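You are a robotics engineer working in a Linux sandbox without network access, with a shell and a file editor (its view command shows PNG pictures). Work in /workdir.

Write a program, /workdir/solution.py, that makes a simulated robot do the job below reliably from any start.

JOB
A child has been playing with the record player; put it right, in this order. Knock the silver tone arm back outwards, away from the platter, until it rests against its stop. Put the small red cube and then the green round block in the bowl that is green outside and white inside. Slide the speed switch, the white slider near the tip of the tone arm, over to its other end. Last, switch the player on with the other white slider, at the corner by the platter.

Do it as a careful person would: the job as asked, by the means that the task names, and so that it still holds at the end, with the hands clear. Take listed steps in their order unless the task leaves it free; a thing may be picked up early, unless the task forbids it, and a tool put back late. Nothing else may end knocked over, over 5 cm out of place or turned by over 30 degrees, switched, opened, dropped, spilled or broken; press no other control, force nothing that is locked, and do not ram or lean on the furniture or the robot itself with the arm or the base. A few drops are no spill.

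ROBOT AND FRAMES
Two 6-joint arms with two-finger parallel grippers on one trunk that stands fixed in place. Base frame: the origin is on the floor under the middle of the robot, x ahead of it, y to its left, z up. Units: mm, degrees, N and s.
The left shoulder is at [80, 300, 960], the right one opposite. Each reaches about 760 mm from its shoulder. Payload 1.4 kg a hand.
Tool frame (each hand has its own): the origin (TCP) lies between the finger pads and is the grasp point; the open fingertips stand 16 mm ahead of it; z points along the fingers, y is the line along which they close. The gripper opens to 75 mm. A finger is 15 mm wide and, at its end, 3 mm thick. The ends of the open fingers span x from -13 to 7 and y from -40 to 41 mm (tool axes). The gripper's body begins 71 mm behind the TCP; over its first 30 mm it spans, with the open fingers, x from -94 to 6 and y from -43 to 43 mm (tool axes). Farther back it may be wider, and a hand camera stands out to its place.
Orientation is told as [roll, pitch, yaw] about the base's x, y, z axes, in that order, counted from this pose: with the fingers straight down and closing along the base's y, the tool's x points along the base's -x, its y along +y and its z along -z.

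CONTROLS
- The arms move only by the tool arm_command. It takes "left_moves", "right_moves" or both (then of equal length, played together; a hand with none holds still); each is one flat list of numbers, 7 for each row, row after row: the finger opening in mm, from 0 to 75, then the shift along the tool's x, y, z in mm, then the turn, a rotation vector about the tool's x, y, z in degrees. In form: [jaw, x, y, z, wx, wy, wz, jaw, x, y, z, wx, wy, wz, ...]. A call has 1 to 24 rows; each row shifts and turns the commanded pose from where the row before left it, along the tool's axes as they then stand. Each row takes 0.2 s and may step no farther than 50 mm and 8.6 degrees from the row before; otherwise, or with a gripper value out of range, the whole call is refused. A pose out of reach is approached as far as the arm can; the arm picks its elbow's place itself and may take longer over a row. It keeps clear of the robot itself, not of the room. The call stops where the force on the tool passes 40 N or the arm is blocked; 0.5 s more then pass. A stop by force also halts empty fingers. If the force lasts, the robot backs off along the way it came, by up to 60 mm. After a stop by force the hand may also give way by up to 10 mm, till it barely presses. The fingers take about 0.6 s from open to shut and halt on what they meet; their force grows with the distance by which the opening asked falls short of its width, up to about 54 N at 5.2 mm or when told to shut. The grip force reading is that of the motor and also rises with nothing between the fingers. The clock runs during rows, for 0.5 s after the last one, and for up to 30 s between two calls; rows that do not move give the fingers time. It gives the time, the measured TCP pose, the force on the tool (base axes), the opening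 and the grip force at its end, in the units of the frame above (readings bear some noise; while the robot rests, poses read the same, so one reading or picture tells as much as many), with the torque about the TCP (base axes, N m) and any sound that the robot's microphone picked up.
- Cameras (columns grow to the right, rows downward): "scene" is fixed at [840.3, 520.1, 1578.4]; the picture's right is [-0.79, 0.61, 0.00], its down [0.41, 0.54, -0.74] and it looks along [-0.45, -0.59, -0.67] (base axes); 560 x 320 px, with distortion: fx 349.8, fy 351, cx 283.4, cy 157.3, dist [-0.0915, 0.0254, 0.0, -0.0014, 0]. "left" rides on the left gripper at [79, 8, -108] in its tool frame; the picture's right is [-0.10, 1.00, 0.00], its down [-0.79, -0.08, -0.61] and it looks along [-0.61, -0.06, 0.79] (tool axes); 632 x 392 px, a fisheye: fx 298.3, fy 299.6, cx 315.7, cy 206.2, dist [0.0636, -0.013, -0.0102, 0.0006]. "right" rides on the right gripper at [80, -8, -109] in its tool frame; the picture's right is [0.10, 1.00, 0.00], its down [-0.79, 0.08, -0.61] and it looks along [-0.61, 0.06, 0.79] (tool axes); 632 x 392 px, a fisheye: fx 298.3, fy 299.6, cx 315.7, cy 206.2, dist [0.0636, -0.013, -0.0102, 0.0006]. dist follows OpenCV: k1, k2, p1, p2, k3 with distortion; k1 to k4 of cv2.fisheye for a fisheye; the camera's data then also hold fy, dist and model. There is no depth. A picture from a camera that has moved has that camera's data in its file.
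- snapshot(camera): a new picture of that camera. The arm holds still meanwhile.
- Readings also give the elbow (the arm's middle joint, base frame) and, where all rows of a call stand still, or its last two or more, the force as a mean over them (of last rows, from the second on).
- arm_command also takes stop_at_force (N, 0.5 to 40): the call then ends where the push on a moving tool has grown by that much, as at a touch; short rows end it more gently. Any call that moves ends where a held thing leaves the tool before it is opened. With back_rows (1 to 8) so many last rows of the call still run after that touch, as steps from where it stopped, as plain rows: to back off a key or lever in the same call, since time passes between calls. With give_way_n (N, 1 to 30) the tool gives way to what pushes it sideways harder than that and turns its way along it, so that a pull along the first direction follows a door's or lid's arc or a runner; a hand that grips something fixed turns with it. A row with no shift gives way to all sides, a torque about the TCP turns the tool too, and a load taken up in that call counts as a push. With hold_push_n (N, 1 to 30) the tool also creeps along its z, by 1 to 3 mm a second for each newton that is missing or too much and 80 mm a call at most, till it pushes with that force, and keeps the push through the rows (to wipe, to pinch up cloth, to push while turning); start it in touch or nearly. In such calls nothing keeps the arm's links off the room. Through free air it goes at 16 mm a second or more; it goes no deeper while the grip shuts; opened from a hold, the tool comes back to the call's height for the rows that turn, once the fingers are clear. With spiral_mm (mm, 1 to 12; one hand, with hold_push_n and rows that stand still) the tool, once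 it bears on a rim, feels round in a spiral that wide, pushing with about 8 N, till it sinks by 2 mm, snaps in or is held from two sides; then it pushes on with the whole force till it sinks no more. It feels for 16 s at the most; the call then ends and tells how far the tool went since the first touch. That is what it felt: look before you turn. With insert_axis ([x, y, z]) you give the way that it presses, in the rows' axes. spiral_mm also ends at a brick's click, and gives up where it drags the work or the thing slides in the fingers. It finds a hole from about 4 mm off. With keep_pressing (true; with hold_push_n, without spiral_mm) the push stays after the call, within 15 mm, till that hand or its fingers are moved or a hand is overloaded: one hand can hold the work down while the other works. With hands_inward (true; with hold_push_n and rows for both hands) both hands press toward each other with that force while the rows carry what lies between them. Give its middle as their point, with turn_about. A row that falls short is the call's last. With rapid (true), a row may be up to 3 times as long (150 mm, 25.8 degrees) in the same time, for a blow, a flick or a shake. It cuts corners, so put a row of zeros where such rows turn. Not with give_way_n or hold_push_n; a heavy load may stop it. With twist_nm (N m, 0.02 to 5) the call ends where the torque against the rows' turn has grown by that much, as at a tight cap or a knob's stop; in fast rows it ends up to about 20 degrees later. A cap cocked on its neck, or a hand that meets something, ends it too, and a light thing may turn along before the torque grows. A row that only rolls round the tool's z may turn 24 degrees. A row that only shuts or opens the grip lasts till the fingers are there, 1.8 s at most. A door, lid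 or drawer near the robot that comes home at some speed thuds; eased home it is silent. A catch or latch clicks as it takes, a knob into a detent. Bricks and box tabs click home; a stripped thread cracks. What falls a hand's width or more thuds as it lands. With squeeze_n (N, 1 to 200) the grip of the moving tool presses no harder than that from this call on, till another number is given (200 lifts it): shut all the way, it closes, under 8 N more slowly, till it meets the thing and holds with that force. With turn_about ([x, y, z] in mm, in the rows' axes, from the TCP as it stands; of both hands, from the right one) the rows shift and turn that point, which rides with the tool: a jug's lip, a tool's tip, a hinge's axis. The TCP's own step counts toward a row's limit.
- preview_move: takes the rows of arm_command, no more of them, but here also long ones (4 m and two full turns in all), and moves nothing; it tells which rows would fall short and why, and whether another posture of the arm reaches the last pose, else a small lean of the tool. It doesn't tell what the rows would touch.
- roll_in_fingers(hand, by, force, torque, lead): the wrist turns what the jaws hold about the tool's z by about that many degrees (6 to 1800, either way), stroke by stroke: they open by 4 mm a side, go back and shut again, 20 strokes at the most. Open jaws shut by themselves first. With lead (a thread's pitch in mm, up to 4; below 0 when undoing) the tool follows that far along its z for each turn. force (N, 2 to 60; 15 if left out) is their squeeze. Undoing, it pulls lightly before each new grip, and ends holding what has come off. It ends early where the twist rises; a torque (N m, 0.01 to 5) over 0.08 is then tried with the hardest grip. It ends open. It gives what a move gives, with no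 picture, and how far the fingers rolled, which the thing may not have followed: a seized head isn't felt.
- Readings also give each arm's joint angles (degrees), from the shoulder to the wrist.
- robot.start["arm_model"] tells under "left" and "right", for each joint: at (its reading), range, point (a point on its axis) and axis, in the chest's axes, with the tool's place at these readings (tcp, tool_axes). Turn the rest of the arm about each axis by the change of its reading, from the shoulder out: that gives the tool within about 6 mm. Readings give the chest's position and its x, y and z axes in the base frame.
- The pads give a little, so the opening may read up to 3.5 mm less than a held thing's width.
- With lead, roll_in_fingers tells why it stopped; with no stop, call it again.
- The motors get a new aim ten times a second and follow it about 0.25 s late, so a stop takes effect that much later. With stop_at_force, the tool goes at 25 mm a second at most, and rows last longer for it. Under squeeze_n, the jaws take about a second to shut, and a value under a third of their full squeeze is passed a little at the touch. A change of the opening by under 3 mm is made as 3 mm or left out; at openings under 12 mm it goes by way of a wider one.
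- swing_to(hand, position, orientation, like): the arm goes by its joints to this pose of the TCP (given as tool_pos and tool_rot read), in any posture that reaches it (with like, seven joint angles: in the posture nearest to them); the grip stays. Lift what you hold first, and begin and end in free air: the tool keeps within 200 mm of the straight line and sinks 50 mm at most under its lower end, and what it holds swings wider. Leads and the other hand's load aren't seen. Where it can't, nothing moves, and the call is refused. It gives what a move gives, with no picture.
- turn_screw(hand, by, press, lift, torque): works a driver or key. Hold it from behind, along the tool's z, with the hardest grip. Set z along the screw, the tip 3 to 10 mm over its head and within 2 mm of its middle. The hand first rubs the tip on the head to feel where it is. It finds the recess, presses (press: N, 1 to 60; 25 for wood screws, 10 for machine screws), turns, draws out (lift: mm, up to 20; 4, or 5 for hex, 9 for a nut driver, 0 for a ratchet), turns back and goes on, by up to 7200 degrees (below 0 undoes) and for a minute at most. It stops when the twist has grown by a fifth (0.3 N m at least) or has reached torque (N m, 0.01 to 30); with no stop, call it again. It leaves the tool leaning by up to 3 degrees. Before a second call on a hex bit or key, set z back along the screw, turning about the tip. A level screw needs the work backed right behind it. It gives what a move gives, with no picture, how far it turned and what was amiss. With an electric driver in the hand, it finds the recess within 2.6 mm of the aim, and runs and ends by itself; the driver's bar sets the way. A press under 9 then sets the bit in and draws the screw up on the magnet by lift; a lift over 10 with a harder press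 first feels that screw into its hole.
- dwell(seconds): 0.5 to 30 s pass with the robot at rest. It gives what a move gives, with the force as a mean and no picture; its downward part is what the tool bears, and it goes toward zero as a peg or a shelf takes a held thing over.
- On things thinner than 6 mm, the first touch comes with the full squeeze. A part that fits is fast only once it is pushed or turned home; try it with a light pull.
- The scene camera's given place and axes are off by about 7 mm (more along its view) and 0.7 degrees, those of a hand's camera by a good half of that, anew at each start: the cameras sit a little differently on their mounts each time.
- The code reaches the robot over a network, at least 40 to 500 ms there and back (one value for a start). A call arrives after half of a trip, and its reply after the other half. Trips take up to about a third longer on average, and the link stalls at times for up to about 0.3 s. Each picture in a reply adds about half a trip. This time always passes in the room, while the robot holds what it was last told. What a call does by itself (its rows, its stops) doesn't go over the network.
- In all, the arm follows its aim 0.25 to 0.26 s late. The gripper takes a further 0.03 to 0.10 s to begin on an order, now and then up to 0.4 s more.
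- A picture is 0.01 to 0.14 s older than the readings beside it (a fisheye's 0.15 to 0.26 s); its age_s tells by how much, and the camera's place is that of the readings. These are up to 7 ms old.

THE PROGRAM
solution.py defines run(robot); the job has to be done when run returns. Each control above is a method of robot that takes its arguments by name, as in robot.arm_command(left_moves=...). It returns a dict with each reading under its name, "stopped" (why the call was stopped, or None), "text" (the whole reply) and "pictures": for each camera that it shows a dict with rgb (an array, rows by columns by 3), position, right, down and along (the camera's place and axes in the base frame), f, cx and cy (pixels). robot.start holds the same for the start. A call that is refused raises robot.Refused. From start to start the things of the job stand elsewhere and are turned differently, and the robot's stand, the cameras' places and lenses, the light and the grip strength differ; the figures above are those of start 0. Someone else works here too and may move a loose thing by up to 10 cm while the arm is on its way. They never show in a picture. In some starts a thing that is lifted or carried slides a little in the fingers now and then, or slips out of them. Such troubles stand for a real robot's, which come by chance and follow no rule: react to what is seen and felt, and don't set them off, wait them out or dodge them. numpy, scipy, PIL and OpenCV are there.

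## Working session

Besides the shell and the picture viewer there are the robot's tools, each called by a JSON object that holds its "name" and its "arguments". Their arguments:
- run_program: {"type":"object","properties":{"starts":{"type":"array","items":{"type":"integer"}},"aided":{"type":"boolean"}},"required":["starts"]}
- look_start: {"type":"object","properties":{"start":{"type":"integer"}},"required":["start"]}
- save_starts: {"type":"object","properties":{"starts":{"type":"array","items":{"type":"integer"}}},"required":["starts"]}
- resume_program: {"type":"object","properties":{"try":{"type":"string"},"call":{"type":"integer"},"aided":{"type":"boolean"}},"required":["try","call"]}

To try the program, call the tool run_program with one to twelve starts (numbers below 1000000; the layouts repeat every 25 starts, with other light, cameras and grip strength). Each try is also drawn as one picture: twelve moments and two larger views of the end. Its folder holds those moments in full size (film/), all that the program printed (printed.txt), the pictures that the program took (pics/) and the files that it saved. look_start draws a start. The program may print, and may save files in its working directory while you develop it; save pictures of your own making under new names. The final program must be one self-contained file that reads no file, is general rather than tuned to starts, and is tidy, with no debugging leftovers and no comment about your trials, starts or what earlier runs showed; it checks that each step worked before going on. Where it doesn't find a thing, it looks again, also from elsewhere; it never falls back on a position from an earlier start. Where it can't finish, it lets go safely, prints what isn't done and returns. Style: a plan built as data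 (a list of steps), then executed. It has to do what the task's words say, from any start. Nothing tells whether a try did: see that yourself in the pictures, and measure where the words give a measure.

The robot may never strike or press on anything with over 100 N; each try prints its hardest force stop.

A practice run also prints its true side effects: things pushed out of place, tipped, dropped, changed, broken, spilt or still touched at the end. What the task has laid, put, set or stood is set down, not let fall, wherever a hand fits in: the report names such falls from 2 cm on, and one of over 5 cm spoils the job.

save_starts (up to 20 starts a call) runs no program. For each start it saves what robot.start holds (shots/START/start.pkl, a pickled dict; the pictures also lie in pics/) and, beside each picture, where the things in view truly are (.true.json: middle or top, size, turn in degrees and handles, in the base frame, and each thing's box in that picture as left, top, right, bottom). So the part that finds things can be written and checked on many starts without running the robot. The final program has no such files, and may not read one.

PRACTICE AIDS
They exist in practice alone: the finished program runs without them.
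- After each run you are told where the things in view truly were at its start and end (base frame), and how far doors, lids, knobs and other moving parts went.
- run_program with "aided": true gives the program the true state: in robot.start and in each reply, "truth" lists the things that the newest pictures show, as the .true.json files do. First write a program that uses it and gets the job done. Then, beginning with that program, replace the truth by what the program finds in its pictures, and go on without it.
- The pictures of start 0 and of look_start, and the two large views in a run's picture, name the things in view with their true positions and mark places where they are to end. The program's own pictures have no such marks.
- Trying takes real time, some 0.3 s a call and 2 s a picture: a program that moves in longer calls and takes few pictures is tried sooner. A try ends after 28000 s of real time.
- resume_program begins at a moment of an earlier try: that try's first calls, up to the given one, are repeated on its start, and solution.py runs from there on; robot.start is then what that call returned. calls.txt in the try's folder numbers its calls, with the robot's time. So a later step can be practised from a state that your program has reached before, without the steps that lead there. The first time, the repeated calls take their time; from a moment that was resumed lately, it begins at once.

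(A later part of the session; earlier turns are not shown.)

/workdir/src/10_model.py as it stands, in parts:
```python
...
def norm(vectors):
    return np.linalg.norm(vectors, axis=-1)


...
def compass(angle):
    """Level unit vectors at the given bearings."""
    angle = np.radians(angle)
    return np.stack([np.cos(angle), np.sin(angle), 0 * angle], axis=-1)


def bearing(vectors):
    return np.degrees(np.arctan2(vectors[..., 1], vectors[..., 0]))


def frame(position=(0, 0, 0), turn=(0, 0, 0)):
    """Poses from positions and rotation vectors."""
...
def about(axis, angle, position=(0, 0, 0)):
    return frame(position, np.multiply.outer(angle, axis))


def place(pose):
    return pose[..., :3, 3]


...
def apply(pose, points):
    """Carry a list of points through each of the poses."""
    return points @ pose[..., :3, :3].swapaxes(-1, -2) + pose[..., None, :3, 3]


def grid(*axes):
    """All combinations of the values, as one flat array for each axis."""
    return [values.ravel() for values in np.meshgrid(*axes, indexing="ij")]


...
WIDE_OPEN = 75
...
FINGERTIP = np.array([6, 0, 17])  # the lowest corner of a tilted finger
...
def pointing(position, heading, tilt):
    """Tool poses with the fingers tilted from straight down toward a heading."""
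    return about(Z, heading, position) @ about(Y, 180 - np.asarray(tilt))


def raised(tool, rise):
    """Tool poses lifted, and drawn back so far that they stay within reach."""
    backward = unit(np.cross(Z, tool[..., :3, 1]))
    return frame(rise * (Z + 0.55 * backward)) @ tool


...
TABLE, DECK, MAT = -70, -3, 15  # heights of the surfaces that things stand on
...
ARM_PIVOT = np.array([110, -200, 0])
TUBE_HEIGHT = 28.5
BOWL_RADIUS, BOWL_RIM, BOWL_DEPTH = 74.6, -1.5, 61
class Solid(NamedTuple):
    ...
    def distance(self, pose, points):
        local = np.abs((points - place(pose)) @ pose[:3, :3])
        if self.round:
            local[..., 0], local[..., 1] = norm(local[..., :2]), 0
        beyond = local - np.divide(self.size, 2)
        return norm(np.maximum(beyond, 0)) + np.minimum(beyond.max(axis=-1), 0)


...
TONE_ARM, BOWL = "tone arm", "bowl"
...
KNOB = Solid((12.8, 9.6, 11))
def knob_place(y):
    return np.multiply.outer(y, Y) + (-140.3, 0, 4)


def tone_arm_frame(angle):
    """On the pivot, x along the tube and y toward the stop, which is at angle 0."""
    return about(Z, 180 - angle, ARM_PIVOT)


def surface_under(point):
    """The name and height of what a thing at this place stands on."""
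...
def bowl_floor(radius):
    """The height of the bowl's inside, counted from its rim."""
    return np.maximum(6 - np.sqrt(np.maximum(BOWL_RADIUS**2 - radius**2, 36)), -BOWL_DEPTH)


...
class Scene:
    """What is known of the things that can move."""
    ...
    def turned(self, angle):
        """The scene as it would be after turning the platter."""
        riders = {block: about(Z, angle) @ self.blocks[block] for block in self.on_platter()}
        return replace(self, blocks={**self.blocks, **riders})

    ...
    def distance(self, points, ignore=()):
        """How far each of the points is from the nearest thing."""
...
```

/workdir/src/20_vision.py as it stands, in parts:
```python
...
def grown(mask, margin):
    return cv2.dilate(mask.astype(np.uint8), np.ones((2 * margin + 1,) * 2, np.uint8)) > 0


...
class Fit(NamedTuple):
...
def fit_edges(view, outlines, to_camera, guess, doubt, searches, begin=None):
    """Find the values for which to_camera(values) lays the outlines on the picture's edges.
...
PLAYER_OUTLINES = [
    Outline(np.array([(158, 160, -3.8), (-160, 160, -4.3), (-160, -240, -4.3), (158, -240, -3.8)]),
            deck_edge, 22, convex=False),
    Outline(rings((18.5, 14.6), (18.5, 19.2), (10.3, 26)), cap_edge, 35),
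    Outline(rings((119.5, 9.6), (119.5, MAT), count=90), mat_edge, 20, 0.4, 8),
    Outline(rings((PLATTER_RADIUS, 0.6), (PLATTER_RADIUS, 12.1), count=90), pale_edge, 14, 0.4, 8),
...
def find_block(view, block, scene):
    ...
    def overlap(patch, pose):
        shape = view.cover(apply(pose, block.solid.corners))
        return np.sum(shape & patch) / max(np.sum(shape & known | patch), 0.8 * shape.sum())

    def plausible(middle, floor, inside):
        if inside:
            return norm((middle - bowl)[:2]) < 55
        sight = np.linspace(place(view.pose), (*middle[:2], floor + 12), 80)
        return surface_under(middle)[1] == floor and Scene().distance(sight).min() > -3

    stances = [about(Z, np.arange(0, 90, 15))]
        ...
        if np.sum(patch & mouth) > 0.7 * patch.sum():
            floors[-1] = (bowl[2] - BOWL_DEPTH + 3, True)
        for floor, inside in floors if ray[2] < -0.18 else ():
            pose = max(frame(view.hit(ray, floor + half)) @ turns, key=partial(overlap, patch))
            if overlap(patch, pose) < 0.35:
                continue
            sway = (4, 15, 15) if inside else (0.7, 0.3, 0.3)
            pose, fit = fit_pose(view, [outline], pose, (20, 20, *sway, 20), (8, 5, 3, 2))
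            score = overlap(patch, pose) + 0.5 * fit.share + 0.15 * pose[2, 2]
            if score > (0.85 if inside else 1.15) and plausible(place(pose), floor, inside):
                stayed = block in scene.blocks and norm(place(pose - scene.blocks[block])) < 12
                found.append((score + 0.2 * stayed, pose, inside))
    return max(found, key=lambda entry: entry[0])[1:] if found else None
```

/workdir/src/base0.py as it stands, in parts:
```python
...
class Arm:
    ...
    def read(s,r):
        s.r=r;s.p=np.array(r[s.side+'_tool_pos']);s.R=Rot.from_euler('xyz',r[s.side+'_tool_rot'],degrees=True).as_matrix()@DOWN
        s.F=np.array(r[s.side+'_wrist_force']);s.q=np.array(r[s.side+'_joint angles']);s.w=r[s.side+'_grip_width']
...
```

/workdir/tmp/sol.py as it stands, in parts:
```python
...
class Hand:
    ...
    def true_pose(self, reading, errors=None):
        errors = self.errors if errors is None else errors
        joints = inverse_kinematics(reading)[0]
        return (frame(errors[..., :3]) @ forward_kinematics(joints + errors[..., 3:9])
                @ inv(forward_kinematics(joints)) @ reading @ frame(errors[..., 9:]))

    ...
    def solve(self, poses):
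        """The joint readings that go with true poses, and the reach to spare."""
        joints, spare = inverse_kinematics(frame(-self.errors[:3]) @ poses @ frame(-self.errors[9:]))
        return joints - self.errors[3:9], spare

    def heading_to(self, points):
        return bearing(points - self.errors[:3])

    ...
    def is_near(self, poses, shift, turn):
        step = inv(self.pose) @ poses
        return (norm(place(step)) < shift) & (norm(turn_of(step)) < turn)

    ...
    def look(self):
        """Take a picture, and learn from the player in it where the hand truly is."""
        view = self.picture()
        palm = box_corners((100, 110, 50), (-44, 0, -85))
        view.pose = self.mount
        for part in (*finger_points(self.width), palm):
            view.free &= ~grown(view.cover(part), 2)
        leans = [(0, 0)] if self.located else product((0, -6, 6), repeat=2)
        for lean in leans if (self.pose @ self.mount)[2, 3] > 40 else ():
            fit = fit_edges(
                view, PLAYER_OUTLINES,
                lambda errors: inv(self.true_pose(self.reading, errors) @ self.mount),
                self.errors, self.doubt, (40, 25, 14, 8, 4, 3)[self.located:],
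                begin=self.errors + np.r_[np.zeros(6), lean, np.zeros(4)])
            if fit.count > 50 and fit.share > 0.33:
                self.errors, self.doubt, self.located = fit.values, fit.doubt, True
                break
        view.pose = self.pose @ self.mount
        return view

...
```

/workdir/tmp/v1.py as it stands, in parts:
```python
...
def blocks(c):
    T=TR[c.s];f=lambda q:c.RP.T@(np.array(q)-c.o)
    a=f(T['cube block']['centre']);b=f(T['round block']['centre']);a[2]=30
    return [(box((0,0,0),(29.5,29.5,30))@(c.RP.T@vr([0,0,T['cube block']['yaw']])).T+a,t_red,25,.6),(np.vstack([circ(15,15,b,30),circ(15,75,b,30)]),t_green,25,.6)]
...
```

```bash
cd /workdir && python3 - <<'E'
p='src/10_model.py';s=open(p).read()
s=s.replace("TUBE_HEIGHT = 28.5","TUBE_HEIGHT = 29.5")
open(p,'w').write(s)
p='src/20_vision.py';s=open(p).read()
s=s.replace("""        sight = np.linspace(place(view.pose), (*middle[:2], floor + 12), 80)
        return surface_under(middle)[1] == floor and Scene().distance(sight).min() > -3
""","""        sight = np.linspace(place(view.pose), (*middle[:2], floor + 8), 80)
        return (surface_under(middle)[1] == floor and Scene().distance(middle) > 11
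                and Scene().distance(sight).min() > 0)
""")
s=s.replace("""            score = overlap(patch, pose) + 0.5 * fit.share + 0.15 * pose[2, 2]
            if score > (0.85 if inside else 1.15) and plausible(place(pose), floor, inside):
                stayed = block in scene.blocks and norm(place(pose - scene.blocks[block])) < 12
                found.append((score + 0.2 * stayed, pose, inside))
""","""            stayed = block in scene.blocks and norm(place(pose - scene.blocks[block])) < 12
            hemmed_in = np.mean(~known[grown(patch, 3) & ~patch])
            score = (overlap(patch, pose) + 0.5 * fit.share + 0.15 * pose[2, 2]
                     + (0.1 if stayed else -0.7 * hemmed_in))
            if score > (0.8 if inside else 1.15) and plausible(place(pose), floor, inside):
                found.append((score, pose, inside))
""")
open(p,'w').write(s)
p='src/30_hand.py';s=open(p).read()
i=s.index("        leans = [(0, 0)]");j=s.index("        view.pose = self.pose @ self.mount\n        return view")
s=s[:i]+'''
        def to_camera(errors):
            return inv(self.true_pose(self.reading, errors) @ self.mount)

        if (self.pose @ self.mount)[2, 3] > 40:
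            leans = [(0, 0)] if self.located else product((0, -6, 6), repeat=2)
            searches = (20, 12, 8, 4, 3) if self.located else (40, 30, 20, 14, 8, 6, 4, 3)
            fit = max((fit_edges(view, PLAYER_OUTLINES, to_camera, self.errors, self.doubt, searches,
                                 begin=self.errors + np.r_[np.zeros(6), lean, np.zeros(4)])
                       for lean in leans), key=lambda fit: fit.count)
            if fit.count > 40 and fit.share > 0.35:
                self.errors, self.doubt, self.located = fit.values, fit.doubt, True
'''+s[j:]
open(p,'w').write(s)
E
cat > src/40_plan.py <<'E'
# ------------------------------------------------ choosing where a hand works

TILTS = np.arange(20, 63, 4)
HOVER, BOWL_HOVER = 45, 85  # heights over the work from which a hand takes its last look
SLIDER_OPENING = 32
RELAY_COST = 3
RELAY_SPOTS = np.vstack([152 * compass(np.arange(215, 256, 8)), 170 * compass(np.array([222, 230]))])


class Option(NamedTuple):
    """One way for a hand to start on a piece of work, and how awkward that is."""
    cost: float = np.inf
    hand: Hand = None
    pose: np.ndarray = None
    opening: float = 0
    rise: float = HOVER
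    path: tuple = ()  # poses to follow from there


def cheapest(options):
    return min(options, key=lambda option: option.cost, default=Option())


def tightness(margin, ample):
    """A cost that is nil for an ample margin, and infinite where there is none."""
    return np.where(margin > 0, 10 * np.maximum(1 - margin / ample, 0)**2, np.inf)


def tilt_of(tool):
    return np.degrees(np.arccos(-tool[..., 2, 2]))


def rate(hand, scene, poses, opening, touching, load=(), rise=HOVER):
    """The cost of coming down to each pose, by reach, room and posture."""
    stations = np.array([raised(poses, rise * part) for part in (0, 0.2, 0.45, 0.7, 1)])
    joints, spare = hand.solve(stations)
    cost = (tightness(spare.min(axis=0), 16) + (joints[0, :, 4] / 25)**2
            + ((tilt_of(poses) - 30) / 25)**2 + 1.5 * ~hand.is_near(stations[-1], 14, 3))
    able = np.isfinite(cost)
    if able.any():
        room = scene.room(stations[:, able], opening, touching, load)
        cost[able] += tightness(np.min(room.T - (1, 1, 2, 3, 5), axis=1), 11)
    return cost


def choose(hand, scene, poses, opening, touching, extra=0, load=(), rise=HOVER):
    cost = rate(hand, scene, poses, opening, touching, load, rise) + extra
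    return Option(cost.min(), hand, poses[cost.argmin()], opening, rise)


def fingertip_at(position, heading, tilt):
    return pointing(position, heading, tilt) @ frame(-FINGERTIP)


def plan_tone_arm_push(hand, scene):
    """Shut fingers on the platter's side of the tone arm, and their way to its stop."""
    def beside(angle, length, gap, heading, tilt):
        tips = np.stack(np.broadcast_arrays(length, gap, 20.0), axis=-1)
        return fingertip_at(apply(tone_arm_frame(angle), tips), heading, tilt)

    angle = scene.arm_angle
    length, gap, heading, tilt = grid((140, 165, 192), (16, 22, 30, 40), range(-30, 41, 10), TILTS)
    extra = (gap / 30)**2 + ((heading + angle / 2) / 25)**2 + (192 - length) / 25
    poses = beside(angle, length, gap, heading, tilt)
    cost = rate(hand, scene, poses, 0, ["platter"]) + extra
    for part in (0.5, 1):
        cost += 0.5 * rate(hand, scene, beside(angle * (1 - part), length, 4, heading, tilt),
                           0, ["platter", TONE_ARM], rise=HOVER * part)
    best = cost.argmin()
    gaps = np.arange(40.0, -10, -1)
    ends = beside(0, length[best], gaps, heading[best], tilt[best])
    touch = gaps[np.argmax(Scene(arm_angle=0).room(ends, 0) < 0.5)]
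    path = [beside(angle * left, length[best], np.array([touch - 7 * (1 - left)]),
                   heading[best], tilt[best])[0] for left in (1, 0.5, 0)]
    return Option(cost[best], hand, poses[best], path=path)


def plan_platter_stroke(turn, hand, scene):
    """A fingertip on the mat, and the arc along which it drags the platter round."""
    radius, start, tilt = grid((106, 90, 74, 58), range(0, 360, 8), TILTS)
    cost, path = (106 - radius) / 16, []
    for part in np.linspace(0, 1, 7):
        tips = radius[:, None] * compass(start + turn * part) + MAT * Z
        path.append(fingertip_at(tips, hand.heading_to(tips), tilt))
    cost = cost + sum(rate(hand, scene.turned(turn * index / 6), path[index], 0, ["platter"])
                      for index in (0, 3, 6))
    poses = np.array(path)[:, cost.argmin()]
    return Option(cost.min(), hand, poses[0], path=poses[1:])


def plan_slide(slider, end, hand, scene):
    """Open fingers astride a knob, and their way to the end of its slot."""
    way = np.sign(end - np.mean(slider.ends))
    play = (SLIDER_OPENING - KNOB.size[1]) / 2
    heading, tilt = grid(range(-12, 13, 4), TILTS)

    def astride(y):
        return fingertip_at(np.array([knob_place(y)[0] - 1, y, DECK + 2]), heading, tilt)

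    poses, ends = astride(scene.knobs[slider] + 2 * way), astride(end + (play + 2) * way)
    cost = (heading / 8)**2 + sum(rate(hand, scene, each, SLIDER_OPENING, ["deck", slider])
                                  for each in (poses, ends))
    best = cost.argmin()
    return Option(cost[best], hand, poses[best], SLIDER_OPENING, path=[ends[best]])


def grasp_poses(block, pose, heading, tilt):
    """Tool poses that take a block near its top, with the fingertips clear of its foot."""
    half = (apply(pose, block.solid.corners) - place(pose))[:, 2].max()
    return pointing(place(pose) + max(half - 14, 6) * Z - 3 * compass(heading), heading, tilt)


def plan_grasp(block, onward, hand, scene):
    """A grasp of a block; onward[hand] is the cost of going on from a grasp at each tilt."""
    pose = scene.blocks[block]
    natural = hand.heading_to(place(pose))
    if block.solid.round and abs(pose[2, 2]) > 0.7:
        sides = [(natural + np.arange(-50, 51, 10), np.zeros(11), 30)]
    else:
        skew = np.array([-14, -7, 0, 7, 14])
        axis = bearing(pose[:3, 2 if block.solid.round else 0])
        sides = [(axis + 90 * quarter + skew, (skew / 10)**2, block.solid.size[2 * (quarter % 2)])
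                 for quarter in range(4) if compass(axis + 90 * quarter) @ compass(natural) > 0.3]
    options = []
    for headings, misfit, width in sides:
        heading, tilt = grid(headings, TILTS)
        extra = np.add.outer(misfit, onward.get(hand, 0 * TILTS)).ravel() + 2 * (width > 40)
        options.append(choose(hand, scene, grasp_poses(block, pose, heading, tilt),
                              min(width + 24, WIDE_OPEN), [block, surface_under(place(pose))[0]],
                              extra))
    return cheapest(options)


def level_tilt(grip):
    """The tool's tilt at which the gripped block is as level as it was when taken."""
    tilts = np.arange(0, 80)
    return tilts[np.abs((pointing(Z, 0, tilts) @ grip)[:, 2, :3]).max(axis=1).argmax()]


def carrying_over(spots, heading, tilt, grip):
    """Tool poses that put the middle of the gripped block at the spots."""
    return pointing(spots, heading, tilt) @ frame(-place(grip))


def plan_bowl_drop(block, grip, hand, scene):
    """The pose in which the gripped block just rests in the bowl."""
    load = apply(grip, block.solid.corners)
    natural = hand.heading_to(scene.bowl)
    ahead, aside, swing, lean = grid(range(-36, 37, 6), range(-36, 37, 12), (-15, 0, 15),
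                                     (-16, -8, 0))
    offsets = np.outer(ahead, compass(natural)) + np.outer(aside, compass(natural + 90))
    poses = carrying_over(scene.bowl + offsets, natural + swing, level_tilt(grip) + lean, grip)
    corners = apply(poses, load) - scene.bowl
    sink = np.min(corners[..., 2] - bowl_floor(norm(corners[..., :2])), axis=1)
    if scene.in_bowl or block.solid.round:
        extra = (norm(offsets) / 9)**2 + (lean / 4)**2
    else:  # the far side, so that the flat of the bowl is left to the tall block
        extra = (norm(offsets - 24 * compass(natural)) / 7)**2 + (lean / 8)**2
    return choose(hand, scene, frame(np.outer(-sink, Z)) @ poses, 46, ["table"], extra,
                  [0.9 * (load - place(grip)) + place(grip)], BOWL_HOVER)


def relay_places(block, pose, giver, taker, scene):
    """Spots on the deck and headings for leaving a block, with the taker's cost for each."""
    places = []
    for spot, swing in product(RELAY_SPOTS, range(-40, 41, 10)):
        heading = giver.heading_to(spot) + swing
        left = about(Z, heading, spot + DECK * Z) @ pose
        cost = plan_grasp(block, {}, taker, replace(scene, blocks={**scene.blocks, block: left})).cost
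        places.append((spot, heading, cost))
    return [np.array(column) for column in zip(*places)]


def plan_relay_drop(block, grip, places, hand, scene):
    """The pose in which the gripped block stands on the deck, ready for the other hand."""
    spots, headings, onward = places
    load = apply(grip, block.solid.corners)
    poses = carrying_over(spots, headings, level_tilt(grip), grip)
    sink = apply(poses, load)[..., 2].min(axis=1) - DECK
    return choose(hand, scene, frame(np.outer(-sink, Z)) @ poses, 46, ["deck"], onward, [load])


E
cat src/10_model.py src/20_vision.py src/30_hand.py > tmp/sol.py; python3 tmp/t2.py 0 5 | grep -v mount | awk 'NR<8||NR==30||NR==33'
```

```text
0 11 l [-280.  202.  187.] 9 191 0.74 d [-8.8 -1.2 4.8] 8.0 B [-2.5 1.3 1. ] [-2.2 0.3 -0. ] [-1. -0.4 -0. ] 21.9 -146.0 140.4
1 11 l [-234.   95.  173.] 1 205 0.76 d [ 2.1 1.3 -0.3] 0.4 B [-3.2 2.4 1.4] [-1. -0.6 -0. ] [-0.4 -0.5 -0.1] - -146.1 140.2
2 11 l [-146.  139.   52.] 1 201 0.69 d [ 0.2 -2.3 -1.2] 0.5 B - - - 20.7 -145.5 140.2
3 11 l [-83.  24. 114.] 1 187 0.55 d [-0.9 3.2 -1.9] 0.5 B [-1.6 0.3 0.4] [ 0.7 -1.4 -0. ] [ 0.3 -1.4 0.2] 21.7 -145.7 -
4 11 l [-128.  -86.   97.] 1 160 0.56 d [ 1. -1.1 -1.9] 0.4 B [-0.8 -0.1 -0.5] [ 1.2 -1.  0.1] [ 1.2 -1.1 -0.1] 22.2 -145.3 -
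5 11 r [-219. -397.  179.] 9 156 0.65 d [-15.4 -1.2 -7.2] 4.2 B [-0.5 1.2 -0.7] - [-1.2 -1.5 -0.1] 21.3 -146.5 -
6 11 r [-230. -185.  170.] 1 156 0.64 d [ 3.3 -5.2 3.7] 0.4 B [-1.4 -0.4 -0. ] - [-0.6 -1.4 -0.1] - -146.5 -
29 3 r [-133. -380.   88.] 1 147 0.59 d [0.4 3.7 3. ] 0.7 B [ 1.3 1.9 -1.1] [-0.6 -0.4 -0.1] [-0.1 -2.2 -0. ] 22.0 -146.3 -
32 5 l [-139.  134.   53.] 1 232 0.72 d [-0.6 -2.9 -1.4] 0.3 B - - - - -145.8 140.4
```

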